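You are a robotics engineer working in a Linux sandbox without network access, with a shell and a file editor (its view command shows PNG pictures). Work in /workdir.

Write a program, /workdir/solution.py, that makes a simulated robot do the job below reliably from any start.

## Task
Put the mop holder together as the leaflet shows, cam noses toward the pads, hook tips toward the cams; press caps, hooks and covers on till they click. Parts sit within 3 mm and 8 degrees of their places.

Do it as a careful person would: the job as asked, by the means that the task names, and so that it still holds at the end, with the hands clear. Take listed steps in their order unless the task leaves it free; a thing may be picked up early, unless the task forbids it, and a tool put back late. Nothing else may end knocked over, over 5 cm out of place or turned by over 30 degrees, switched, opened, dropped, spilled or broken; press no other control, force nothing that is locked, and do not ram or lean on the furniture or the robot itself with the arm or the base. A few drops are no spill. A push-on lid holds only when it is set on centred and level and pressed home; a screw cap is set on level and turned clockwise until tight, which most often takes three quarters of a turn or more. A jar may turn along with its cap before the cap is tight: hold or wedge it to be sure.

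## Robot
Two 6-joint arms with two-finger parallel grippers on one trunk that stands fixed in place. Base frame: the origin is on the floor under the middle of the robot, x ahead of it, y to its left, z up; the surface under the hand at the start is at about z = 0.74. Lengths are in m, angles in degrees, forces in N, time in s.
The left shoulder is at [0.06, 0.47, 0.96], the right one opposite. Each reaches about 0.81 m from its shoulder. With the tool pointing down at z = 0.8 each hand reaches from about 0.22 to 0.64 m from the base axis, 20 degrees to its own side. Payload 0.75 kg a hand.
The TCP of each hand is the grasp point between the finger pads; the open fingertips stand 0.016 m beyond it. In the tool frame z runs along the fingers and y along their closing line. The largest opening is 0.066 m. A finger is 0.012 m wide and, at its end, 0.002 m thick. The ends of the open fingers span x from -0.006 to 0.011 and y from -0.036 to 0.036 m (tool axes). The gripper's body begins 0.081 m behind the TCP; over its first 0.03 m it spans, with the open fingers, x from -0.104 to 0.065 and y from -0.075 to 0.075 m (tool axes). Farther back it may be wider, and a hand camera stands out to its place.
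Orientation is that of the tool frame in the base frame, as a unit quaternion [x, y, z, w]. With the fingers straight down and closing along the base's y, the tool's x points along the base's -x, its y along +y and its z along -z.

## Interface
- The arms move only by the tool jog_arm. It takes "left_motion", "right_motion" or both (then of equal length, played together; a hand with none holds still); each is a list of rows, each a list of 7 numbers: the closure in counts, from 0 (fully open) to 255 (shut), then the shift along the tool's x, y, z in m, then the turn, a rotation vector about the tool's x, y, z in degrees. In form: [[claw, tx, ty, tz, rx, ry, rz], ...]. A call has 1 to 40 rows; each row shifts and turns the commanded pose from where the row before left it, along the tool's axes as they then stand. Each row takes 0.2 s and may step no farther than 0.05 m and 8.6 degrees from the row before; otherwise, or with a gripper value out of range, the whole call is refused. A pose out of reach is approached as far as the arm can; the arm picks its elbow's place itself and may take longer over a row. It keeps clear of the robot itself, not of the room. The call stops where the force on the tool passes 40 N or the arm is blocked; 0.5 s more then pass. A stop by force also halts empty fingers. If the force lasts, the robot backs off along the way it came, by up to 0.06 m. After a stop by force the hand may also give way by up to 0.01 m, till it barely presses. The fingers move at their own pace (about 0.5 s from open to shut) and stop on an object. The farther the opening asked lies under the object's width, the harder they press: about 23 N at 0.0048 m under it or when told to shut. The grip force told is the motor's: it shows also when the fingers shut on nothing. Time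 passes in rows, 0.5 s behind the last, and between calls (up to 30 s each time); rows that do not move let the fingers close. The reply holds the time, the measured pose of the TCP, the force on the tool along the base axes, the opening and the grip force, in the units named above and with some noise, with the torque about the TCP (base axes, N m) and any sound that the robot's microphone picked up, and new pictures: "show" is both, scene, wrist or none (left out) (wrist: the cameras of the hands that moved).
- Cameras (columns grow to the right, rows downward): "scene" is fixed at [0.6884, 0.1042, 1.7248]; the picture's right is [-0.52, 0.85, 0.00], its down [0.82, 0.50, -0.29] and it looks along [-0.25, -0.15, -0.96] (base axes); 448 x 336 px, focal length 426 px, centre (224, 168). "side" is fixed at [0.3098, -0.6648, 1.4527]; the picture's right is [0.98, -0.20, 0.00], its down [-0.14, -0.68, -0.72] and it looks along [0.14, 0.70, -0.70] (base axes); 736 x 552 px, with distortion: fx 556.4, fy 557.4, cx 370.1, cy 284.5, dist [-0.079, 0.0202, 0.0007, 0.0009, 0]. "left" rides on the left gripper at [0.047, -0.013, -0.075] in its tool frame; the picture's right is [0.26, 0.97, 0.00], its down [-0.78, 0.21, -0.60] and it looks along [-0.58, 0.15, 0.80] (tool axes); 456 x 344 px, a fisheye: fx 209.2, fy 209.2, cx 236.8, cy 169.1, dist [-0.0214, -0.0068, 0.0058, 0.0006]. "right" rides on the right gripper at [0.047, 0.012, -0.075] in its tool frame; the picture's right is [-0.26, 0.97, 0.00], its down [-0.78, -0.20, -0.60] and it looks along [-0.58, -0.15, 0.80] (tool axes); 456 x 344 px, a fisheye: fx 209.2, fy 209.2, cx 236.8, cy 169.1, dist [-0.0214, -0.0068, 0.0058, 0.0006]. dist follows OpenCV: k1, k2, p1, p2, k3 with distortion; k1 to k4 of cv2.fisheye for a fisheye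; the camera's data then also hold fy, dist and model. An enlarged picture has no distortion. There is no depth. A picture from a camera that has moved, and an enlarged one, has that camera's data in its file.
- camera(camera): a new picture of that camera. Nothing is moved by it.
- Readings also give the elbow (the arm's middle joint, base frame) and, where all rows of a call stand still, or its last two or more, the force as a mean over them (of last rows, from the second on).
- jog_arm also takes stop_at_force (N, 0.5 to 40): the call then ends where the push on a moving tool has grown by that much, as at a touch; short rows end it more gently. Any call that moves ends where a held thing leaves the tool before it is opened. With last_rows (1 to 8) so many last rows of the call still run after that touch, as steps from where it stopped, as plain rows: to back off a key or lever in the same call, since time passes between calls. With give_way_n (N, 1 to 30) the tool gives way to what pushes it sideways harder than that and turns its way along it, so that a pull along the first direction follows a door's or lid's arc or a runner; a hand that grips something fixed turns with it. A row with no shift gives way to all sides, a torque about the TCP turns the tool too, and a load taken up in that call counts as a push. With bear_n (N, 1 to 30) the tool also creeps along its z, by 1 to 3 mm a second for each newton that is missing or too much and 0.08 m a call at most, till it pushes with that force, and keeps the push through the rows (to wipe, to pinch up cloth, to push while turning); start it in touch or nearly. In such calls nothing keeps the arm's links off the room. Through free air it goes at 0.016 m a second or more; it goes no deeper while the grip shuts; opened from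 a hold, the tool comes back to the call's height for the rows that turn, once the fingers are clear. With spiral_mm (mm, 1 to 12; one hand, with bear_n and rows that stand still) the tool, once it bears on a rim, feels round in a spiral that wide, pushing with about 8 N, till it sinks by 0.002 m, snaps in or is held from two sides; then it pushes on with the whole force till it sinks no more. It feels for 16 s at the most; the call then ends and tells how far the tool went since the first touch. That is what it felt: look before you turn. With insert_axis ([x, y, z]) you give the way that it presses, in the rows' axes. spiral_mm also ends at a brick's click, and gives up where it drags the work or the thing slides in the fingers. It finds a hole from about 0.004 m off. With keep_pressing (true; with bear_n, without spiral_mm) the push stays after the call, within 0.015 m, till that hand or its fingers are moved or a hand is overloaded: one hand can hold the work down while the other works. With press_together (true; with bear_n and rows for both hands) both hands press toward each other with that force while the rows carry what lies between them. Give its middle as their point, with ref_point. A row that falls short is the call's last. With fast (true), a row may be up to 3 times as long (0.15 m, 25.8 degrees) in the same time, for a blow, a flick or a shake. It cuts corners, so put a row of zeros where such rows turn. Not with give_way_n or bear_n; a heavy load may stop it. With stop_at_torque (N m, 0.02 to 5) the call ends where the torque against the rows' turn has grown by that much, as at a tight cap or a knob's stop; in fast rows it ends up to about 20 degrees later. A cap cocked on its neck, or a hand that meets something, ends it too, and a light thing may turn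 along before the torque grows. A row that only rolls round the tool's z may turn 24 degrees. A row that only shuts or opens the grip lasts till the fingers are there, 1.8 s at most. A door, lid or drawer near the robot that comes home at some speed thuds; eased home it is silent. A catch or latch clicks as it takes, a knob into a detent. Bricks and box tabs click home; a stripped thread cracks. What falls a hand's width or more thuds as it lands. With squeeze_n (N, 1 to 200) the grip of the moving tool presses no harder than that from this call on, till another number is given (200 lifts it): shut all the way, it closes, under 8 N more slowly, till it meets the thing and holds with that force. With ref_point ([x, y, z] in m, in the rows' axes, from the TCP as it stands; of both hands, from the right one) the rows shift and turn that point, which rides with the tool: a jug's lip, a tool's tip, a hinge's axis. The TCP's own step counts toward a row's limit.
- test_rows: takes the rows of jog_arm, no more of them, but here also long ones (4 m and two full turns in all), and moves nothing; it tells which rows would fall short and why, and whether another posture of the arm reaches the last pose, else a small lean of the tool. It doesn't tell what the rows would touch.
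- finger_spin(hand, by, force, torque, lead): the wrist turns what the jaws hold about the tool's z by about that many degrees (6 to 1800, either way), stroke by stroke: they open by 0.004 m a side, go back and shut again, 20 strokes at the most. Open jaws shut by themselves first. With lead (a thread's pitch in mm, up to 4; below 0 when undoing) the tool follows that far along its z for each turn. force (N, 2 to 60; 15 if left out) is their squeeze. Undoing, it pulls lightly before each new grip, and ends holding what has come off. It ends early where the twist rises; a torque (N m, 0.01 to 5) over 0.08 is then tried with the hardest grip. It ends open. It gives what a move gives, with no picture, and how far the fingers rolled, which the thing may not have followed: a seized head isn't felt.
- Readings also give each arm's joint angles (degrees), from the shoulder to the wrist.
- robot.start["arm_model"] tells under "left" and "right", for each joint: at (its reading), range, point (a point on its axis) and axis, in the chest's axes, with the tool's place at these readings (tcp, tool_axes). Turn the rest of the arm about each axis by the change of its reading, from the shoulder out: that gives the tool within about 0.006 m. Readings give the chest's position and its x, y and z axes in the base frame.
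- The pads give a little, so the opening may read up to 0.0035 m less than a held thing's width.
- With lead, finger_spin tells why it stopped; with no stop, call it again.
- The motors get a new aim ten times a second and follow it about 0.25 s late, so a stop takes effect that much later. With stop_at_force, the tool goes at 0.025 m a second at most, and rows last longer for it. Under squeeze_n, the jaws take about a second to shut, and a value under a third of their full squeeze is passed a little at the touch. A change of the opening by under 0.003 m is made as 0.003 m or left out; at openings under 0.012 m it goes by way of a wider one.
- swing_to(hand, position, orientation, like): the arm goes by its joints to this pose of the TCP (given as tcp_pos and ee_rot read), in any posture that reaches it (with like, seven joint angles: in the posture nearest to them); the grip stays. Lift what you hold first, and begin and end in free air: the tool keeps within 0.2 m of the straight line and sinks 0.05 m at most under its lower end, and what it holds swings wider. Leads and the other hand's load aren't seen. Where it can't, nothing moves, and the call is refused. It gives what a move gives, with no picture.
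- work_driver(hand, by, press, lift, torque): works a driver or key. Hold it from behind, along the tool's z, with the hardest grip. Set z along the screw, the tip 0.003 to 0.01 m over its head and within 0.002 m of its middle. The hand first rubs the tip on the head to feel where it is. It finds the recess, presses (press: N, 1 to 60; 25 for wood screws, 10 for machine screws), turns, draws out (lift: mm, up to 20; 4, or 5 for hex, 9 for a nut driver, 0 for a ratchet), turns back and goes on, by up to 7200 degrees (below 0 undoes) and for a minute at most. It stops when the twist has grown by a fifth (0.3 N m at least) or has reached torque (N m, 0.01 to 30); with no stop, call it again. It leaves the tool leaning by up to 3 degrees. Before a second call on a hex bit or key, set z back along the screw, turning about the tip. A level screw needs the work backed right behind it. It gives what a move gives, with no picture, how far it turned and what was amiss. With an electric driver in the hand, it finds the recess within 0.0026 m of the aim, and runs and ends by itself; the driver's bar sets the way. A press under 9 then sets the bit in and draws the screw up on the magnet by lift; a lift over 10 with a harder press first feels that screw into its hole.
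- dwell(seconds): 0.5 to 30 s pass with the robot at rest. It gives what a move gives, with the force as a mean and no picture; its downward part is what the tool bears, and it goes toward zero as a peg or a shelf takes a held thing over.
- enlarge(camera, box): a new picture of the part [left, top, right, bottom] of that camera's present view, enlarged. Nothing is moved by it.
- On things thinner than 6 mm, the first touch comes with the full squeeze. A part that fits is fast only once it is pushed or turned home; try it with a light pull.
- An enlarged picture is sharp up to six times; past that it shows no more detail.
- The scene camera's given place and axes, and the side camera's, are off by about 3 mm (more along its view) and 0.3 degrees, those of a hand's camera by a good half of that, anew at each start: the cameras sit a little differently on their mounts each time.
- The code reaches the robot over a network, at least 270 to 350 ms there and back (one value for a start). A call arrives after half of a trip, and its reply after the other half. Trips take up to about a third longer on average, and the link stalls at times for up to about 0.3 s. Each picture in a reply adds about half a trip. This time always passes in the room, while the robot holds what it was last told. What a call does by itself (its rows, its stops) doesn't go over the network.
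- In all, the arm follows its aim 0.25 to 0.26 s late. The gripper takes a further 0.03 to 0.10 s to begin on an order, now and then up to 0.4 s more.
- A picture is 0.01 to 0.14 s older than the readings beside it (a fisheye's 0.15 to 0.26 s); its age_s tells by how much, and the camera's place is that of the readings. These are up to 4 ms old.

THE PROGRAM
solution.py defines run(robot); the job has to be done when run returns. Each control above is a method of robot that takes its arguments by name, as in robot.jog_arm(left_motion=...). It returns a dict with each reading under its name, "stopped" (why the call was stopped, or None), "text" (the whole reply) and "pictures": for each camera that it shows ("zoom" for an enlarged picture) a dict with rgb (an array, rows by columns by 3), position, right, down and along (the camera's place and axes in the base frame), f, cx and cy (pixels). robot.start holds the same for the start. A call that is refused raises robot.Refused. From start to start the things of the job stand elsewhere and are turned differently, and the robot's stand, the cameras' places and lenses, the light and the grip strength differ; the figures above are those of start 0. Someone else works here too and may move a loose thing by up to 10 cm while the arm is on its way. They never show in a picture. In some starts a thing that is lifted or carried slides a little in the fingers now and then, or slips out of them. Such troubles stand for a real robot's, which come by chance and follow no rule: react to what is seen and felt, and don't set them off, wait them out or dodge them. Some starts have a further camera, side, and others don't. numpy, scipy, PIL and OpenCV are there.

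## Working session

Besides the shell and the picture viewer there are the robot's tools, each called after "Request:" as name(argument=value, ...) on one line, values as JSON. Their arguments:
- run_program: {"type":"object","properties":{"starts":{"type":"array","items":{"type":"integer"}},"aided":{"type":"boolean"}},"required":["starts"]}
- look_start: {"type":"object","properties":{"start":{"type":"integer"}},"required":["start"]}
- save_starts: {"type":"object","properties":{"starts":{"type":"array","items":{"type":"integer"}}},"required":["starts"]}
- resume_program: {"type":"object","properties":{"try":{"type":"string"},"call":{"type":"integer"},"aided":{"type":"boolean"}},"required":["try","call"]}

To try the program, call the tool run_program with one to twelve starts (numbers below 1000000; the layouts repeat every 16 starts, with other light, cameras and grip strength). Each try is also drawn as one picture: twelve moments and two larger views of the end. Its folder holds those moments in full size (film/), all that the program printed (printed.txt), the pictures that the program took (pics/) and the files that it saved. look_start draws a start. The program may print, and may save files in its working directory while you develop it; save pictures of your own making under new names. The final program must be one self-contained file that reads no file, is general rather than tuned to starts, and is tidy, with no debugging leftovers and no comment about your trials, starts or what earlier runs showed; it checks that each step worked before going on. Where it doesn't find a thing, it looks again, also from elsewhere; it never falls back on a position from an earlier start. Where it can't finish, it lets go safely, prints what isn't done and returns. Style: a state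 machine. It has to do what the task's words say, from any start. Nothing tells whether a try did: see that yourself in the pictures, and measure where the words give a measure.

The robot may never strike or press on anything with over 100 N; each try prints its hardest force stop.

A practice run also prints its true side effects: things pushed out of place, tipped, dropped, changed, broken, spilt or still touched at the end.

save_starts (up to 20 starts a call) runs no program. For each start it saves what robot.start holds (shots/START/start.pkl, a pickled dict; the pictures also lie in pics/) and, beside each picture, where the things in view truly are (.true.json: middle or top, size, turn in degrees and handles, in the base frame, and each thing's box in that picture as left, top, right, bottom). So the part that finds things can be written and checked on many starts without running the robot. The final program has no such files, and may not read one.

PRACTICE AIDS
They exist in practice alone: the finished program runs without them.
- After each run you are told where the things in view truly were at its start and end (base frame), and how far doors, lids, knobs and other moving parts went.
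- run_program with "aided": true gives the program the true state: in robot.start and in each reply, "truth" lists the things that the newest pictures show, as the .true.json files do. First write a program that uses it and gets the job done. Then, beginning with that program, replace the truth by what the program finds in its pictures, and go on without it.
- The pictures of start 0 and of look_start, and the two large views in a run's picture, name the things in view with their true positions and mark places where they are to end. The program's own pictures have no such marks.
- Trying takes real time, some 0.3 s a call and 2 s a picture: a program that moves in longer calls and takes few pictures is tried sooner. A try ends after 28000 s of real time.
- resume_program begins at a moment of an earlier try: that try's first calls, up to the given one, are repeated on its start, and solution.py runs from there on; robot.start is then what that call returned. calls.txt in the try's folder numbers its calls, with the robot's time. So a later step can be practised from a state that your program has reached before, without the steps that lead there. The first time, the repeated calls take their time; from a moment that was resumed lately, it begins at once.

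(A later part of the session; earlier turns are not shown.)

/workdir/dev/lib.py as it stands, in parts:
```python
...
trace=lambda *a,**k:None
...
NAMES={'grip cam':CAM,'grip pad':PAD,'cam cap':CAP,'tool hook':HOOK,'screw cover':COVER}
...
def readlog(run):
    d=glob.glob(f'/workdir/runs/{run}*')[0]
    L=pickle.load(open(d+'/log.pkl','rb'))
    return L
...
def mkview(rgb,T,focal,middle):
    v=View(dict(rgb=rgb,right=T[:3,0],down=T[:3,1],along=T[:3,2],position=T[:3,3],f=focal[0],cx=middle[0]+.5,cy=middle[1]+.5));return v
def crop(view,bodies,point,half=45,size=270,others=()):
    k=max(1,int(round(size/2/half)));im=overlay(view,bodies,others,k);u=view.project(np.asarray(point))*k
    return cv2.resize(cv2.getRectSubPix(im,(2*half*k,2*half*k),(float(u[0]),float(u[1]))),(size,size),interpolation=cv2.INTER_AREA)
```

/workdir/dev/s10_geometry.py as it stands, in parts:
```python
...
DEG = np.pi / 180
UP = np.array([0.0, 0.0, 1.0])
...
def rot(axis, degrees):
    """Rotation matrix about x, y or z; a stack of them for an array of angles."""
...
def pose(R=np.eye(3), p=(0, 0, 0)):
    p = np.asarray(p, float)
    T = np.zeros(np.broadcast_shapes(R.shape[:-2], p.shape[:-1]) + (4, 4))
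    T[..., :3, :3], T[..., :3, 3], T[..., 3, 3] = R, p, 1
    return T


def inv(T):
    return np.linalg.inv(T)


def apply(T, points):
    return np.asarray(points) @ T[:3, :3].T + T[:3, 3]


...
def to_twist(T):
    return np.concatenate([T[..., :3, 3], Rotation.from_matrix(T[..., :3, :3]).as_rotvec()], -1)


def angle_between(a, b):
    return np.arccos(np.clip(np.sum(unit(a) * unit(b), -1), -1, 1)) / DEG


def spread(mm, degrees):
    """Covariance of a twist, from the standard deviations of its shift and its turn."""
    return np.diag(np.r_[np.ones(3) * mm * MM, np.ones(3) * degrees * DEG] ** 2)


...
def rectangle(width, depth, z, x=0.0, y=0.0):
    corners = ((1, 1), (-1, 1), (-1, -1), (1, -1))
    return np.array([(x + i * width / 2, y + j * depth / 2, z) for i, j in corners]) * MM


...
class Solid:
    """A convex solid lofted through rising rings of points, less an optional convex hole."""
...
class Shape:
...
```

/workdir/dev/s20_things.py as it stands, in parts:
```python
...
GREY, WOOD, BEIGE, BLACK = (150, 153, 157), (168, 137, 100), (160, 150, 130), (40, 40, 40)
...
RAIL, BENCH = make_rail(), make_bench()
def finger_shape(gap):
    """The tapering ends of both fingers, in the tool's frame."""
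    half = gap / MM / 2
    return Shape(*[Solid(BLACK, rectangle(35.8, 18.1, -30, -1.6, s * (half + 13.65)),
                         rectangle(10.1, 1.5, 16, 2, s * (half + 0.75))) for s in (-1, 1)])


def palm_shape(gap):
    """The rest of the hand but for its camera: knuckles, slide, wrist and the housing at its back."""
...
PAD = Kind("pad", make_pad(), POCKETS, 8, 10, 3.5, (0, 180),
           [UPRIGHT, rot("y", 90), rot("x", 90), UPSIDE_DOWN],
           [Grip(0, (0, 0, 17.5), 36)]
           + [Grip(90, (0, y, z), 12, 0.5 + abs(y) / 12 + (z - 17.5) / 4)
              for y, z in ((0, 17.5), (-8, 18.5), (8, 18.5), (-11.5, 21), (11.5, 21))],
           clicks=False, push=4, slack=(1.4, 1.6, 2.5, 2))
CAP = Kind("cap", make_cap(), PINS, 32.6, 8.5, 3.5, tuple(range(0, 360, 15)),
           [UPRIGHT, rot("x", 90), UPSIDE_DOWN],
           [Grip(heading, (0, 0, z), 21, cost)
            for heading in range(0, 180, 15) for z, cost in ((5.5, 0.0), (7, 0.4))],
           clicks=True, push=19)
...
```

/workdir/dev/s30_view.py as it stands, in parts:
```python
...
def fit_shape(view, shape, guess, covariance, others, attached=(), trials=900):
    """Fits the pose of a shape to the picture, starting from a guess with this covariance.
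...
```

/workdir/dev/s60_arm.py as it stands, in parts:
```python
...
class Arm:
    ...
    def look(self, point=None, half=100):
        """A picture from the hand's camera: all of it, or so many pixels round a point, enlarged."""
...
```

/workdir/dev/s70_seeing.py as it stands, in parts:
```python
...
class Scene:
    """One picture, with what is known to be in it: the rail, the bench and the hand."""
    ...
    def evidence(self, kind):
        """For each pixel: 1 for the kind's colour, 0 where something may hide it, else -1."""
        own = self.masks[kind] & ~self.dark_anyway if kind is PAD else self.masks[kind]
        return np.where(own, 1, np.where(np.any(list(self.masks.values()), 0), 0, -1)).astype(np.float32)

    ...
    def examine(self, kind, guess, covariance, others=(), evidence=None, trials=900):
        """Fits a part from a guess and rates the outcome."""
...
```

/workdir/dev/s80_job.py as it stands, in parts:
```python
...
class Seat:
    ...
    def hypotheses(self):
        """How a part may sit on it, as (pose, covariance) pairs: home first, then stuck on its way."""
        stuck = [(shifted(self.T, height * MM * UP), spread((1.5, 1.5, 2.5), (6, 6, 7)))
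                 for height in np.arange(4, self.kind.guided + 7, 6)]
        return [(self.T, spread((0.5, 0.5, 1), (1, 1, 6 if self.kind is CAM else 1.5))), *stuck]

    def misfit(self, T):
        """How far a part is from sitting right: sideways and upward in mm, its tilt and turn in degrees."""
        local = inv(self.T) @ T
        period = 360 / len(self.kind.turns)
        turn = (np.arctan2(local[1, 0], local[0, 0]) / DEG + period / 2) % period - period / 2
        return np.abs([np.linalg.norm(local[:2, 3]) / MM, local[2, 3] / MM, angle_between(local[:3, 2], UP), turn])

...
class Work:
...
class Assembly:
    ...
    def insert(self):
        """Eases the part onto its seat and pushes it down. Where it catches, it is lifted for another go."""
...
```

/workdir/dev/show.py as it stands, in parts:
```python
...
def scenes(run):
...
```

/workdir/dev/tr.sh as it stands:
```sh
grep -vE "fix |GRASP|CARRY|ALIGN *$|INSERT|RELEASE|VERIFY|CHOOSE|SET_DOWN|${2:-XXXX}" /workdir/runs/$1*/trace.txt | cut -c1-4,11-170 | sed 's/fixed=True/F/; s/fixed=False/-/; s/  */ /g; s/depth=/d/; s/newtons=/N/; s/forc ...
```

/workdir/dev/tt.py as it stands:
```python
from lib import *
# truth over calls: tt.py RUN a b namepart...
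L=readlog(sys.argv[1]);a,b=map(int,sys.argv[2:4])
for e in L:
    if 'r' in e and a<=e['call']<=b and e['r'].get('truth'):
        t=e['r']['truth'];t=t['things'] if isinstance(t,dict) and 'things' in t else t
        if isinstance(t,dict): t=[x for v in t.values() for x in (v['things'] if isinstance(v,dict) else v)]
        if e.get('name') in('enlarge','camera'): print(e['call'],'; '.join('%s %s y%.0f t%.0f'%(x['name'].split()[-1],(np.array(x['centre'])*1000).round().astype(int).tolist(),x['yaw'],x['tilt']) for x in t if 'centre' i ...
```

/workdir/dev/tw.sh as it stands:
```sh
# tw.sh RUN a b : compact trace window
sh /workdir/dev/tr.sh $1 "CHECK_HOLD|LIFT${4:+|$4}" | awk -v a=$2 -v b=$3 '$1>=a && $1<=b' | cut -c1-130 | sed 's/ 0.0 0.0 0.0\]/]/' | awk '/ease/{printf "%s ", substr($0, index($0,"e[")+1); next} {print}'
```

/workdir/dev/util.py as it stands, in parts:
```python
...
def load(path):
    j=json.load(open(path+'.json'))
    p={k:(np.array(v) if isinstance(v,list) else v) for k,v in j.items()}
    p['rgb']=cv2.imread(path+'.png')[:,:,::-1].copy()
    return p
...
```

```bash
cd /workdir/dev; sh tw.sh 020_start54 488 545 "saw|hover| at e"; python3 tt.py 020_start54 520 545 rail; echo; sh tw.sh 020_start57 408 440; cat > /tmp/q.py <<'E'
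import sys;sys.path.insert(0,'/workdir/dev')
from lib import *
# rail excursions
for d in sorted(glob.glob('/workdir/runs/%s*'%sys.argv[1])):
    L=readlog(d.split('/')[-1]);r0=None;o=[];st=''
    for e in L:
        if e['tag']=='snap': st=e['state']
        if 'r' not in e or not e['r'].get('truth'): continue
        for x in e['r']['truth']:
            if x['name']=='holder rail':
                c=np.array(x['centre'])*1000
                if r0 is None: r0=c
                if x['tilt']>0.5 or np.abs(c-r0).max()>2.5: o.append('%d:%s%s t%.0f'%(e['call'],st,(c-r0).astype(int).tolist(),x['tilt']))
    print(d.split('/')[-1],'; '.join(o[:12]))
E
cp /tmp/q.py railx.py; python3 railx.py 020
```

```text
 489 review kind=cam o0.76 s0.96 v0.56 misfit=[0.6 0.5 0.2 1.1] rival=0.01
 489 INSPECT 
 493 review kind=cam o0.86 s0.98 v0.77 misfit=[0.4 0.1 0.6 1.1] rival=0.01
 493 review kind=cam o0.85 s0.96 v0.75 misfit=[0.2 0.4 0.3 2.0] rival=0.01
 493 review kind=pad o0.74 s0.83 v0.90 misfit=[0.1 0.3 0.2 0.1] rival=0.02
 499 review kind=cam o0.86 s0.98 v0.74 misfit=[0.2 0.3 0.4 1.1] rival=02
 499 review kind=pad o0.88 s0.89 v0.89 misfit=[0.1 0.1 0.2 0.3] rival=03
 499 review kind=pad o0.80 s0.96 v0.88 misfit=[0.2 0.2 0.3 0.2] rival=02
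 499 APPROACH hook at [180 -95 35.] -> -20 left c12.9 w8 tilt 45>45 q[ 32 47 82 62 42 -101.]
[-0.6 0.7 -0.6] [0.4 0.4 -2.3] [1.5 -0.3 2.1] [0.7 0.4 0.3]  515 grip g6.9 width=8.0
 517 held o0.57 s0.58 v0.15 c[0] F chi=1.95
 521 held o0.88 s0.71 v0.51 c[-1.2 0.0 0.7 0.2 1.1 0.2] F chi=2.48
 524 held o0.92 s0.76 v0.65 c[-1.2 0.2 0.7 0.5 1.3 0.4] F chi=3.03
[-1.8 1.0 -2.7] [-1.1 0.8 -0.6] [-0.4 0.6 -0.7] [0.4 0.6 0.3] [-0.7 -0.2 0.2] [-0.9 0.5 -0.7] [0.2 0.0 0.5]  531 in e[0.0 0.3 0.5 0.3 -0.6 0.9]
 532 push N4 height=1.4 f[1.7 -0.1 9.6]
 533 push N9 height=1.1 f[-2.8 1.2 15.8]
 534 push N14 height=1.1 f[-1.8 1.5 18.9]
 535 HEARD snap STOP None
 535 push N19 height=0.1 f[0.9 -2.1 20.1]
 540 APPROACH hook at [300 -96 36.] -> -120 STOPOVER right c16.2 w12 tilt -44>32 q[ 64 44 86 -43 48 103.]
521 rail [515, 44, 769] y-90 t0
524 rail [515, 44, 769] y-90 t0
540 rail [516, 44, 769] y-90 t0

[0.6 0.5 -0.1] [0.2 0.1 -1.2] [0.8 0.0 -0.9] [0.2 0.3 -0.3] [-0.9 0.4 -0.2] [-1.1 0.4 -2.2]  414 in e[-0.5 -0.2 -0.7 0.5 0 0.3]
 415 push N4 height=1.6 f[1.6 -0.1 8.7]
 416 push N9 height=1.5 f[0.6 0.6 16.9]
 417 push N14 height=1.3 f[1.6 -2.0 20.5]
 418 HEARD snap STOP None
 418 push N19 height=0.4 f[3.2 -3.7 20.5]
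 423 APPROACH hook at [242 -93 33.] -> -120 STOPOVER right c16.8 w12 tilt -25>52 q[ 74 48 90 -65 59 131.]
 429 saw parts=[('hook', 240, -95, 35)]
 429 hover o0.95 s0.89 v0.98 c[-1.7 -1.8 2.4 0.0 -0.2 -0.5] F
[-0.6 -1.0 -3.0] [0.2 0.0 -0.7] [0.4 -0.8 -0.4] [0.1 0.1 -1.3]  436 at e[-0.3 -0.1 -0.3 0.2 0.7 -0.4]
 437 grip g10.8 width=12.0
 439 held o0.97 s0.98 v0.95 c[0.2 0 -0.9 -0.2 -0.2 -0.1] F chi=0.83
020_start41 
020_start42 
020_start51 
020_start53 
020_start54 538:release[0, -1, 4] t2
020_start55 
020_start57 421:release[-1, -1, 3] t1
020_start58 
020_start59 
020_start61 
020_start62 
020_start63 
```

```bash
cd /workdir/dev; grep -E "APPROACH hook" ../runs/020_start57/trace.txt | head -1 | cut -c1-150; cat > calls.py <<'E'
from lib import *
L=readlog(sys.argv[1]);a,b=map(int,sys.argv[2:4])
for e in L:
    if e['tag']=='call' and a<=e['call']<=b and e['name']=='jog_arm':
        r=e['r'];s=list(e['kw'])[0].split('_')[0]
        print(e['call'],s[0],len(e['kw'][s+'_motion']),e['kw'][s+'_motion'][0][0],(np.array(r[s+'_tcp_pos'])*1000).round(1).tolist(),r[s+'_finger_gap'],r[s+'_contact_force'],np.delete(r[s+'_joint angles'],2).tolist())
E
python3 calls.py 020_start54 535 539; python3 calls.py 020_start57 418 422; grep -hE "APPROACH hook" ../runs/020*/trace.txt | awk '{for(i=1;i<=NF;i++) if($i ~ /^w[0-9]/) printf "%s/%s%s ", $i, $(i+2), ($0 ~ /STOPOVER/ ? "S" : "")}'
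```

```text
 383  599s APPROACH hook at [181. -93.  33.] -> -20 left c11.9 w8 tilt 45>45 q[  33.   41.   94.   72.   39. -107.]
535 l 2 255 [484.0, 72.7, 791.1] 0.0069 [0.9, -2.1, 20.1] [31.1, 46.8, 83.4, 66.2, 41.6, -104.7]
536 l 7 255 [483.9, 72.5, 791.2] 0.0069 [4.1, -1.3, 6.1] [31.1, 46.8, 83.4, 66.5, 41.6, -105.0]
537 l 1 77 [483.6, 73.0, 790.8] 0.046 [-3.5, 2.0, 0.4] [31.1, 46.8, 83.4, 66.1, 41.6, -104.7]
538 l 5 77 [475.2, 77.2, 811.7] 0.046 [2.0, -1.2, -9.6] [31.1, 43.5, 84.2, 60.7, 44.3, -96.9]
539 l 1 0 [477.5, 75.3, 819.7] 0.066 [4.0, -1.0, -5.1] [31.2, 42.8, 83.9, 60.5, 44.4, -97.0]
418 l 2 255 [440.3, 76.2, 800.7] 0.0069 [3.2, -3.7, 20.5] [33.1, 40.5, 95.6, 76.0, 39.2, -110.6]
419 l 6 255 [440.4, 76.0, 800.7] 0.0069 [-0.2, 1.6, 6.1] [33.1, 40.5, 95.7, 76.5, 39.2, -111.0]
420 l 1 77 [439.4, 75.7, 799.1] 0.046 [2.6, -0.7, 1.9] [33.2, 40.6, 95.7, 76.4, 39.0, -111.0]
421 l 6 77 [430.9, 81.5, 823.3] 0.046 [-0.1, 0.8, -10.2] [33.2, 36.5, 96.5, 68.5, 41.2, -100.7]
422 l 1 0 [431.1, 78.6, 831.5] 0.066 [1.2, -1.3, -3.8] [33.4, 35.7, 96.5, 68.7, 41.2, -100.9]
w8/45>45 w12/39>40 w8/-46>-45 w12/-0>0 w12/-45>32S w12/-42>35 w12/26>25 w12/5>5 w8/45>45 w8/-50>-50 w12/-34>-35 w8/45>45 w12/15>15 w12/0>0 w8/45>45 w12/-44>32S w12/-47>30 w12/15>15 w8/45>45 w12/-40>37S w12/-47>30 w12/15>15 w8/45>45 w12/-25>52S w12/47>-30 w12/5>5 w12/-39>37S w12/47>-30 w12/27>25 w12/5>5 w8/45>45 w12/15>15 w12/-0>0 w8/45>45 w8/45>45 w12/15>15 w12/19>20 w12/-0>0 w12/-1>0 w12/-45>32S w12/-47>30 w12/-30>-30 w12/-0>0 
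```

```bash
cd /workdir/dev; cat show.py; H=330 python3 show.py 020_start54 524 540; python3 calls.py 020_start54 540 543; for s in 42 51 53 55 59 61; do c=$(grep -A60 -E "APPROACH hook.* w8 " ../runs/020_start$s/trace.txt | grep -m1 RELEASE | awk '{print $1}'); [ -n "$c" ] && echo $s && python3 calls.py 020_start$s $((c+1)) $((c+2)); done
```

```text
from lib import *
def scenes(run):
    L=readlog(run);P={c:p for c,_,p in pics(L)};out={}
    for e in L:
        if e['tag']=='look':
            v=View(P[e['call']],e['white']);v.T=e['hand']@e['mount'];e['view']=v;e['seen']=[];out[e['call']]=e
            e['hb']=[(finger_shape(e['gap']),e['hand']),(palm_shape(e['gap']),e['hand'])]
            K={k.name:k for k in KINDS};e['sb']=[(K[n].shape,T) for n,T in e['seated']];e['K']=K.get(e['kind'])
        if e['tag']=='seen' and e['call'] in out: out[e['call']]['seen'].append(({k.name:k for k in KINDS}[e['kind']],e['T'],e['what']))
    return out
if __name__=='__main__':
    S=scenes(sys.argv[1]);ims=[];half=int(os.environ.get('H',110));size=int(os.environ.get('S',280))
    for c in map(int,sys.argv[2:]):
        e=S[c];v=e['view']
        if os.environ.get('G'): v.rgb=255*(v.rgb/255)**0.6
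        if e['seen']: k,T,_=e['seen'][0];ims.append(crop(v,[(k.shape,T) for k,T,_ in e['seen']],apply(T,k.shape.centre),half,size,e['hb']+[(RAIL,e['rail']),(BENCH,e['rail'])]))
        else: ims.append(cv2.resize(np.clip(v.rgb,0,255).astype(np.uint8),(size,size),interpolation=cv2.INTER_AREA))
        cv2.putText(ims[-1],str(c),(3,14),0,.5,(255,255,0))
    n=min(4,len(ims));ims+=[0*ims[0]]*(-len(ims)%n)
    cv2.imwrite('/tmp/a.png',np.vstack([np.hstack(ims[i:i+n]) for i in range(0,len(ims),n)])[...,::-1])
541 l 3 0 [476.7, 75.2, 854.4] 0.066 [3.9, -2.7, -4.7] [31.2, 38.8, 83.9, 57.4, 46.4, -92.7]
542 l 24 0 [347.7, 548.6, 1100.5] 0.066 [-5.2, -1.9, -5.2] [-16.2, -12.4, 95.9, 1.3, 94.7, -15.9]
543 l 1 0 [349.9, 548.9, 1103.1] 0.066 [-7.1, -1.0, -4.2] [-15.2, -11.9, 94.8, 0.0, 95.3, -15.1]
51
561 l 1 77 [468.3, 114.6, 784.2] 0.0458 [-4.8, 3.7, 2.3] [27.2, 45.0, 87.6, 61.3, 47.9, -107.6]
562 l 6 77 [467.1, 116.9, 818.2] 0.0458 [1.0, -0.4, -5.3] [27.2, 40.4, 87.8, 56.4, 50.1, -100.4]
53
598 r 1 77 [487.2, 58.3, 795.7] 0.0457 [-6.5, -5.7, 3.1] [41.8, 63.5, 47.5, 49.2, 46.1, -77.7]
599 r 5 77 [486.1, 57.4, 838.1] 0.0457 [0.3, 1.1, -5.9] [41.8, 59.2, 47.3, 45.7, 49.8, -72.7]
55
527 l 1 77 [485.1, 71.4, 792.6] 0.0459 [1.7, -0.4, -0.2] [31.2, 46.9, 82.7, 64.9, 41.7, -105.3]
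528 l 6 77 [481.0, 73.4, 823.3] 0.0459 [-0.1, 0.2, -5.5] [31.2, 42.9, 82.8, 59.6, 44.5, -97.4]
59
605 r 1 77 [491.6, 54.8, 795.5] 0.0459 [3.2, 2.8, 0.8] [41.7, 62.5, 49.3, 48.8, 44.1, -74.9]
606 r 6 77 [488.8, 53.3, 840.0] 0.0459 [2.9, 1.5, -6.3] [41.7, 57.8, 49.8, 45.4, 47.8, -70.0]
61
486 l 1 77 [489.2, 174.1, 796.8] 0.046 [-3.0, 0.3, 0.5] [19.5, 40.6, 95.5, 68.0, 47.0, -119.6]
487 l 6 77 [482.9, 175.7, 830.2] 0.046 [1.6, -0.1, -6.2] [19.5, 35.9, 96.1, 63.1, 49.7, -112.7]
```

View /tmp/a.png

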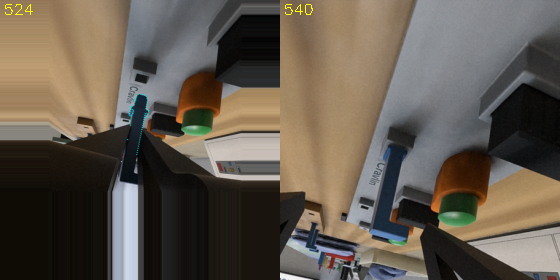

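```bash
cd /workdir/dev; cat > tc.py <<'E'
from lib import *
# calls with the truth of the nearest part: tc.py RUN a b name
L=readlog(sys.argv[1]);a,b=map(int,sys.argv[2:4])
for e in L:
    if e['tag']=='call' and a<=e['call']<=b and e['name']=='jog_arm':
        r=e['r'];s=list(e['kw'])[0].split('_')[0];p=np.array(r[s+'_tcp_pos'])
        xs=sorted([x for x in r.get('truth') or [] if sys.argv[4] in x['name']],key=lambda x:np.linalg.norm(x['centre']-p))[:1]
        print(e['call'],len(e['kw'][s+'_motion']),(p*1000).round(1).tolist(),'g%.1f'%(r[s+'_finger_gap']*1e3),np.round(r[s+'_contact_force']).astype(int).tolist(),*['%s y%.0f t%.0f'%((np.array(x['centre'])*1000).round().astype(int).tolist(),x['yaw'],x['tilt']) for x in xs])
E
for a in "42 301 307" "57 212 218" "58 328 334" "62 290 296" "62 97 103"; do set -- $a; echo $1; python3 tc.py 020_start$1 $2 $3 $([ $2 = 97 ] && echo "p cam" | cut -c3- || echo pad); done
```

```text
42
301 1 [568.7, -83.5, 792.7] g10.3 [-12, -12, 2] [578, -87, 777] y89 t2
302 1 [569.6, -83.0, 789.5] g10.3 [-13, -12, 2] [579, -87, 774] y89 t2
303 3 [569.4, -83.5, 786.9] g10.3 [-7, -6, 9] [579, -87, 771] y89 t1
304 3 [569.6, -83.3, 787.1] g10.3 [-13, -12, 1] [579, -87, 772] y89 t1
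305 1 [570.9, -82.8, 787.0] g25.3 [6, 6, 2] [579, -87, 771] y89 t0
306 7 [571.6, -82.6, 838.4] g25.3 [2, 2, -6] [579, -87, 771] y89 t0
307 1 [571.7, -82.7, 841.2] g65.3 [3, 4, -4] [579, -87, 771] y89 t0
57
212 1 [480.7, 3.6, 800.6] g33.6 [-13, -13, 1] [479, 12, 782] y-90 t7
213 1 [481.3, 4.8, 798.4] g33.6 [-9, -9, 1] [479, 13, 780] y-90 t8
214 3 [479.5, 5.3, 790.9] g33.6 [9, 9, 10] [477, 14, 773] y-90 t8
215 2 [479.6, 5.3, 790.5] g33.6 [2, 0, 6] [478, 14, 772] y-90 t8
216 1 [479.9, 5.0, 790.4] g49.5 [-3, -2, 0] [478, 12, 771] y-90 t0
217 6 [477.9, 4.2, 835.5] g49.5 [-5, -5, 1] [478, 12, 771] y-90 t0
218 1 [477.9, 4.2, 835.5] g65.5 [-2, -3, 1] [478, 12, 771] y-90 t0
58
328 1 [569.7, -85.2, 795.1] g10.5 [-12, -11, 1] [579, -89, 777] y89 t1
329 1 [569.8, -84.7, 793.2] g10.5 [-12, -11, 1] [579, -89, 775] y89 t1
330 4 [569.6, -84.9, 789.3] g10.5 [0, -1, 8] [579, -89, 771] y89 t1
331 3 [569.8, -84.4, 789.2] g10.5 [-13, -11, 2] [579, -88, 771] y89 t1
332 1 [570.6, -83.4, 789.5] g25.5 [5, 5, 1] [579, -88, 771] y89 t0
333 6 [568.9, -86.4, 834.7] g25.5 [1, 0, -5] [579, -88, 771] y89 t0
334 1 [569.4, -85.9, 836.6] g65.5 [0, 0, -5] [579, -88, 771] y89 t0
62
290 1 [483.9, -140.8, 794.0] g10.4 [-10, -7, 2] [478, -139, 779] y-90 t1
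291 1 [485.0, -141.1, 791.0] g10.4 [-10, -8, 0] [479, -139, 776] y-90 t1
292 3 [484.3, -141.2, 786.4] g10.4 [1, 1, 5] [478, -139, 771] y-90 t1
293 2 [484.7, -140.4, 786.5] g10.4 [-12, -8, 3] [478, -139, 771] y-90 t1
294 1 [485.5, -139.7, 786.5] g25.6 [-8, -6, 2] [479, -139, 771] y-90 t0
295 6 [483.4, -142.2, 831.9] g25.6 [2, 2, -6] [479, -139, 771] y-90 t0
296 1 [484.0, -142.9, 832.6] g65.5 [7, 5, -4] [479, -139, 771] y-90 t0
62
97 2 [481.9, -85.6, 796.0] g25.6 [1, 2, 3] [481, -91, 781] y-96 t2
98 2 [482.0, -85.0, 788.9] g25.6 [1, 0, 2] [481, -91, 774] y-96 t2
99 3 [481.1, -84.6, 783.8] g25.6 [-2, -1, 10] [480, -90, 769] y-96 t0
100 2 [481.4, -84.3, 783.8] g25.6 [-4, -3, 6] [480, -90, 769] y-97 t0
101 1 [481.6, -83.3, 782.7] g41.8 [3, 2, 2] [480, -90, 769] y-97 t0
102 6 [481.0, -84.2, 828.7] g41.8 [2, 1, -5] [480, -90, 769] y-97 t0
103 1 [481.0, -84.4, 829.5] g65.5 [1, 0, -6] [480, -90, 769] y-97 t0
```

```bash
cd /workdir/dev; cat > v1.py <<'E'
from show import *
ims=[]
for run,c in [('42',308),('57',219),('58',335),('62',297),('62',334),('53',309),('41',308),('51',268)]:
    e=scenes('020_start'+run)[c];v=e['view'];W=Work(e['rail'])
    k,T,_=max([s for s in e['seen'] if s[0] is PAD],key=lambda s:min(np.linalg.norm(x.misfit(s[1])) for x in W.seats if x.kind is PAD))
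    seat=min([s for s in W.seats if s.kind is PAD],key=lambda s:s.misfit(T)[0])
    sc=Scene(v,e['rail'],e['hb']);others=[b for b in e['sb'] if np.abs(b[1]-seat.T).max()>1e-6]
    for g in seat.hypotheses():
        s=sc.examine(PAD,*g,others);print(run,c,'o%.2f s%.2f v%.2f'%(s.overlap,s.support,s.shown),seat.misfit(s.T).round(1),end=' | ')
    print()
    ev=sc.evidence(PAD);v.rgb=255*(v.rgb/255)**0.6;v.rgb[...,0]+=50*(ev>0)
    ims.append(crop(v,[(PAD.shape,seat.T)],apply(seat.T,k.shape.centre),85,230,e['hb']+[(RAIL,e['rail']),(BENCH,e['rail'])]))
cv2.imwrite('/tmp/a.png',np.vstack([np.hstack(ims[:4]),np.hstack(ims[4:])])[...,::-1])
E
python3 v1.py
```

```text
42 308 o0.85 s0.57 v0.98 [0.4 0.1 0.7 0.1] | 42 308 o0.85 s0.59 v0.99 [0.1 0.3 1.4 0.1] | 42 308 o0.86 s0.84 v0.98 [ 0.7 11.1  1.4  0.2] | 
57 219 o0.83 s0.78 v0.99 [0.4 0.  3.2 0.2] | 57 219 o0.86 s0.90 v1.00 [0.8 4.2 0.5 0.1] | 57 219 o0.83 s0.89 v0.98 [2.7 3.1 7.2 0.7] | 
58 335 o0.90 s0.84 v0.98 [0.7 0.2 1.4 0.3] | 58 335 o0.98 s0.90 v0.97 [1.1 0.8 5.1 0.4] | 58 335 o0.97 s0.87 v0.98 [1.  1.4 4.8 0.5] | 
62 297 o0.79 s0.66 v1.00 [0.1 0.6 1.  0.1] | 62 297 o0.78 s0.83 v0.97 [0.8 1.  4.7 1.1] | 62 297 o0.78 s0.78 v0.97 [1.1 0.5 5.1 0.7] | 
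62 334 o0.78 s0.73 v0.98 [0.1 0.5 0.5 0.1] | 62 334 o0.81 s0.86 v0.97 [1.  1.7 4.  0.6] | 62 334 o0.77 s0.77 v0.97 [0.8 0.8 1.9 0.5] | 
53 309 o0.80 s0.97 v0.99 [0.2 1.8 0.1 0.2] | 53 309 o0.85 s0.76 v0.99 [ 5.5  1.8 13.1  1. ] | 53 309 o0.80 s0.92 v0.98 [0.7 3.2 1.1 0. ] | 
41 308 o0.73 s0.79 v0.91 [0.1 0.1 0.5 0. ] | 41 308 o0.72 s0.92 v0.90 [1.2 1.1 2.7 0.4] | 41 308 o0.71 s0.89 v0.92 [2.5 2.8 2.5 0.6] | 
51 268 o0.95 s0.95 v1.00 [0.1 2.1 0.5 0.9] | 51 268 o0.91 s0.87 v0.99 [3.7 3.8 9.9 0.9] | 51 268 o0.97 s0.62 v0.99 [0.8 2.2 2.4 0.3] | 
```

View /tmp/a.png

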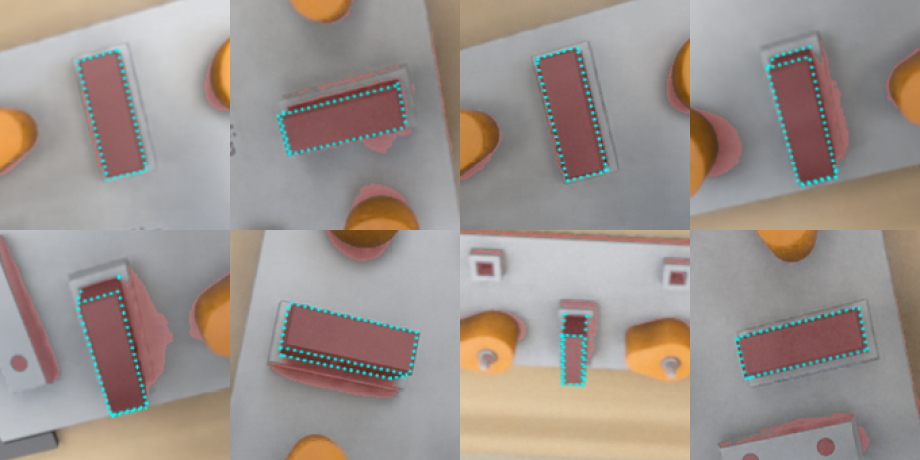

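```bash
cd /workdir/dev; cat > v2.py <<'E'
from show import *
D=[]
for d in sorted(glob.glob('/workdir/runs/020*')):
    run=d.split('/')[-1];S=scenes(run);L=readlog(run)
    ver={e['call']+2 for e in L if e['tag']=='snap' and e['state']=='verify'}
    for c,e in S.items():
        for k,T,what in e['seen']:
            if k is PAD and (what in('hover','held') or c in ver):
                v=e['view'];D.append(dict(run=run,call=c,what=what,T=T,rgb=np.clip(v.rgb,0,255).astype(np.uint8),vT=v.T,focal=v.focal,middle=v.middle,hand=e['hand'],gap=e['gap'],rail=e['rail'],held=e['held']))
pickle.dump(D,open('/tmp/pads.pkl','wb'));print(len(D),[sum(x['what']==w for x in D) for w in('hover','held','review')])
E
python3 v2.py; cat > v3.py <<'E'
from lib import *
D=[x for x in pickle.load(open('/tmp/pads.pkl','rb')) if x['what']=='review']
for x in D:
    x['v']=mkview(x['rgb'],x['vT'],x['focal'],x['middle']);W=Work(x['rail'])
    x['seat']=min([s for s in W.seats if s.kind is PAD],key=lambda s:s.misfit(x['T'])[0])
    x['o']=[(RAIL,x['rail']),(BENCH,x['rail']),(finger_shape(x['gap']),x['hand']),(palm_shape(x['gap']),x['hand'])]
def test(sizes):
    sh=Shape(Solid(BLACK,*[rectangle(*s) for s in sizes]));R=[]
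    for x in D:
        f=fit_shape(x['v'],sh,x['seat'].T,spread((0.5,0.5,1),(1,1,1.5)),x['o'],trials=300)
        R.append([f.support,f.count,(inv(x['seat'].T)@f.T)[2,3]*1e3,x['seat'].misfit(f.T)[2]])
    R=np.array(R);print(sizes[1:],'sup %.3f min %.2f n %.0f z %.2f+-%.2f tilt %.2f'%(R[:,0].mean(),R[:,0].min(),R[:,1].mean(),R[:,2].mean(),R[:,2].std(),R[:,3].mean()),flush=True)
b=(9,32.7,0.3)
for s in [((12,35.8,3.4),(12,35.8,27.2),(10.4,34.2,28)),((12,35.8,3.4),(12,35.8,27.8)),((12,36,3.4),(12,36,28)),((12.3,36.2,3.4),(12.3,36.2,27.6)),((12,35.8,3.4),(12,35.8,27.2)),((11.7,35.7,3.4),(11.7,35.7,27.8))]: test((b,)+s)
E
python3 v3.py
```

```text
213 [45, 132, 36]
((12, 35.8, 3.4), (12, 35.8, 27.2), (10.4, 34.2, 28)) sup 0.859 min 0.59 n 76 z 0.50+-0.55 tilt 0.47
((12, 35.8, 3.4), (12, 35.8, 27.8)) sup 0.864 min 0.60 n 62 z 0.00+-0.63 tilt 0.44
((12, 36, 3.4), (12, 36, 28)) sup 0.856 min 0.59 n 62 z -0.41+-0.61 tilt 0.41
((12.3, 36.2, 3.4), (12.3, 36.2, 27.6)) sup 0.866 min 0.67 n 63 z -0.56+-0.57 tilt 0.53
((12, 35.8, 3.4), (12, 35.8, 27.2)) sup 0.863 min 0.66 n 63 z 0.44+-0.60 tilt 0.44
((11.7, 35.7, 3.4), (11.7, 35.7, 27.8)) sup 0.856 min 0.62 n 62 z 0.19+-0.64 tilt 0.71
```

```bash
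cd /workdir/dev; cat > v4.py <<'E'
from lib import *
# error of the believed held pose against truth, in the rail's frame, at the last look before an insertion, and at the entry
K={k.name:(k,n) for n,k in NAMES.items()};R={}
for d in sorted(glob.glob('/workdir/runs/%s*'%sys.argv[1])):
    run=d.split('/')[-1];L=readlog(run);st=None;tr={e['call']:e['r'].get('truth') for e in L if 'r' in e}
    misses=[int(l.split()[0]) for l in open(d+'/trace.txt') if 'MISS' in l]
    for e in L:
        if e['tag']=='snap': st=e['state']
        if e['tag']=='seen' and e['what']=='held' and st=='insert':
            k,n=K[e['kind']];t=tr[e['call']];rl=[x for x in t if x['name']=='holder rail']
            if not rl: continue
            rail=pose(rot('z',-90),np.array(rl[0]['centre'])-(0,0,0.020))
            mine=inv(look['rail'])@e['T'];c=apply(mine,k.shape.centre)
            xs=[x for x in t if x['name']==n]
            x=min(xs,key=lambda x:np.linalg.norm(apply(inv(rail),x['centre'])-c))
            err=(c-apply(inv(rail),x['centre']))*1e3
            if np.abs(err).max()>15: continue
            yaw=(np.arctan2(mine[1,0],mine[0,0])/DEG-(x['yaw']+90)+90)%180-90
            miss=any(0<m-e['call']<16 for m in misses)
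            R.setdefault(k.name,[]).append([*err,yaw*(k is not CAP),angle_between(mine[:3,2],UP),x['tilt'],miss])
            if miss and os.environ.get('V'): print(run[-2:],e['call'],k.name,look['side'],np.round(R[k.name][-1][:6],1))
        if e['tag']=='look': look=e
for k,r in R.items():
    r=np.array(r);print(k,len(r),'mean',r.mean(0).round(2),'sd',r.std(0).round(2))
E
V=1 python3 v4.py 020
```

```text
41 133 cam left [-0.6  0.1 -1.  -0.3  5.2  5. ]
51 121 cam left [-0.8  0.6 -1.   0.7  5.   5. ]
51 134 cam left [-0.5  0.3 -0.9  0.   4.6  4. ]
51 147 cam left [-1.3  0.5 -0.9  0.6  4.6  4. ]
51 160 cam left [-1.3  0.4 -0.8 -0.2  4.7  5. ]
53 182 cam right [-0.   0.3 -0.7 -0.3  4.7  5. ]
53 478 cap left [-0.3 -1.   0.4 -0.   5.   4. ]
53 527 cap left [-0.2 -0.   1.4  0.   5.3  5. ]
54 171 pad left [-0.9  1.2  0.3 -1.   3.9  4. ]
54 184 pad left [-1.9  1.   0.3 -0.7  4.4  4. ]
54 197 pad left [-1.   0.1  0.1 -1.2  3.9  4. ]
54 210 pad left [-1.8 -0.3  0.9 -1.1  4.3  4. ]
54 258 pad left [-0.1  0.4  0.4  0.   5.7  5. ]
55 82 cam left [-0.2  0.2  0.5  1.7  3.9  4. ]
55 126 cam left [-0.   0.8 -0.1  1.   4.9  5. ]
57 474 hook left [-0.4 -0.7 -0.5  0.3  4.1  6. ]
58 222 cam left [-0.  -0.1 -0.4  1.   4.3  4. ]
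58 235 cam left [-0.2 -0.4 -0.1  1.3  4.3  4. ]
59 61 cam left [ 0.3 -0.5  0.1 -0.1  4.6  5. ]
59 74 cam left [-0.2 -0.4  0.8  0.6  4.   4. ]
59 87 cam left [-0.1 -1.   0.7  1.8  4.1  4. ]
59 100 cam left [-1.2  0.2  1.   2.4  4.9  4. ]
59 113 cam left [-0.9 -0.3  0.4  1.9  5.3  5. ]
59 230 cam left [ 0.6  1.2  0.  -1.2  4.4  4. ]
59 242 cam left [ 0.6  0.7  0.  -0.5  5.5  6. ]
59 255 cam left [ 1.   0.2  0.1 -1.5  4.3  4. ]
61 98 cam left [ 0.1 -0.2 -0.1  0.6  4.   5. ]
61 365 cap left [-0.6 -0.2  0.6  0.   4.1  4. ]
61 378 cap left [-0.7 -0.7  0.5  0.   4.2  4. ]
cam 55 mean [-0.09  0.19 -0.4   0.35  4.51  4.64  0.35] sd [0.72 0.49 0.63 1.09 0.43 0.61 0.48]
pad 41 mean [-0.71  0.22 -1.42  0.06  4.25  5.56  0.12] sd [1.66 0.7  2.22 0.94 1.05 1.81 0.33]
cap 40 mean [-0.19 -0.41  0.54  0.    4.61  4.28  0.1 ] sd [0.64 0.47 0.5  0.   0.54 0.81 0.3 ]
hook 37 mean [ 0.03  0.55 -0.34  0.05  4.21  4.73  0.03] sd [0.72 0.72 0.57 1.22 0.66 0.55 0.16]
cover 24 mean [-0.04 -0.04  0.1   0.34  4.48  4.12  0.  ] sd [0.62 0.64 0.48 0.63 0.77 0.73 0.  ]
```

```bash
cd /workdir/dev; cat > v5.py <<'E'
from lib import *
import collections
C=collections.Counter();bad=[]
for d in sorted(glob.glob('/workdir/runs/%s*'%sys.argv[1])):
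    run=d.split('/')[-1];L=readlog(run);st=None;final=True
    stop={int(l.split()[0]):'STOPOVER' in l for l in open(d+'/trace.txt') if 'APPROACH' in l}
    for e in L:
        if e['tag']=='snap':
            st=e['state']
            if st=='approach': final=not stop[e['call']]
        if e['tag']=='look':
            ok=np.abs(e['hand0']-e['hand']).max()>0;k=st+('' if final or st!='check_hold' else '_stop');C[k,ok]+=1
            ch=to_twist(inv(e['hand0'])@e['hand'])*U
            if st!='calibrate' and np.linalg.norm(ch[:3])>3.2: bad.append('%s@%d:%s:%.1f'%(run[-2:],e['call'],st,np.linalg.norm(ch[:3])))
            if not ok and k in('check_hold','insert','verify','press','inspect'): print(run,e['call'],k)
print(sorted(C.items()));print(bad)
E
python3 v5.py 020 | sed 's/np\.//g'
```

```text
020_start63 661 insert
[(('approach', False_), 135), (('approach', True_), 91), (('calibrate', False_), 2), (('calibrate', True_), 94), (('check_hold', True_), 197), (('check_hold_stop', False_), 6), (('check_hold_stop', True_), 27), (('insert', False_), 1), (('insert', True_), 196), (('inspect', True_), 78), (('lift', False_), 122), (('lift', True_), 79), (('press', True_), 12), (('recover', True_), 1), (('search', False_), 2), (('search', True_), 7), (('verify', True_), 184)]
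['42@204:approach:3.4', '51@43:approach:3.7', '51@251:check_hold:4.6', '54@57:check_hold:4.2', '55@109:approach:4.6', '55@320:lift:4.7', '57@202:check_hold:3.9', '57@471:check_hold:3.3', '59@226:check_hold:3.9', '61@57:check_hold:4.4', '61@280:check_hold:3.6', '63@86:check_hold:3.9', '63@124:check_hold:4.9']
```

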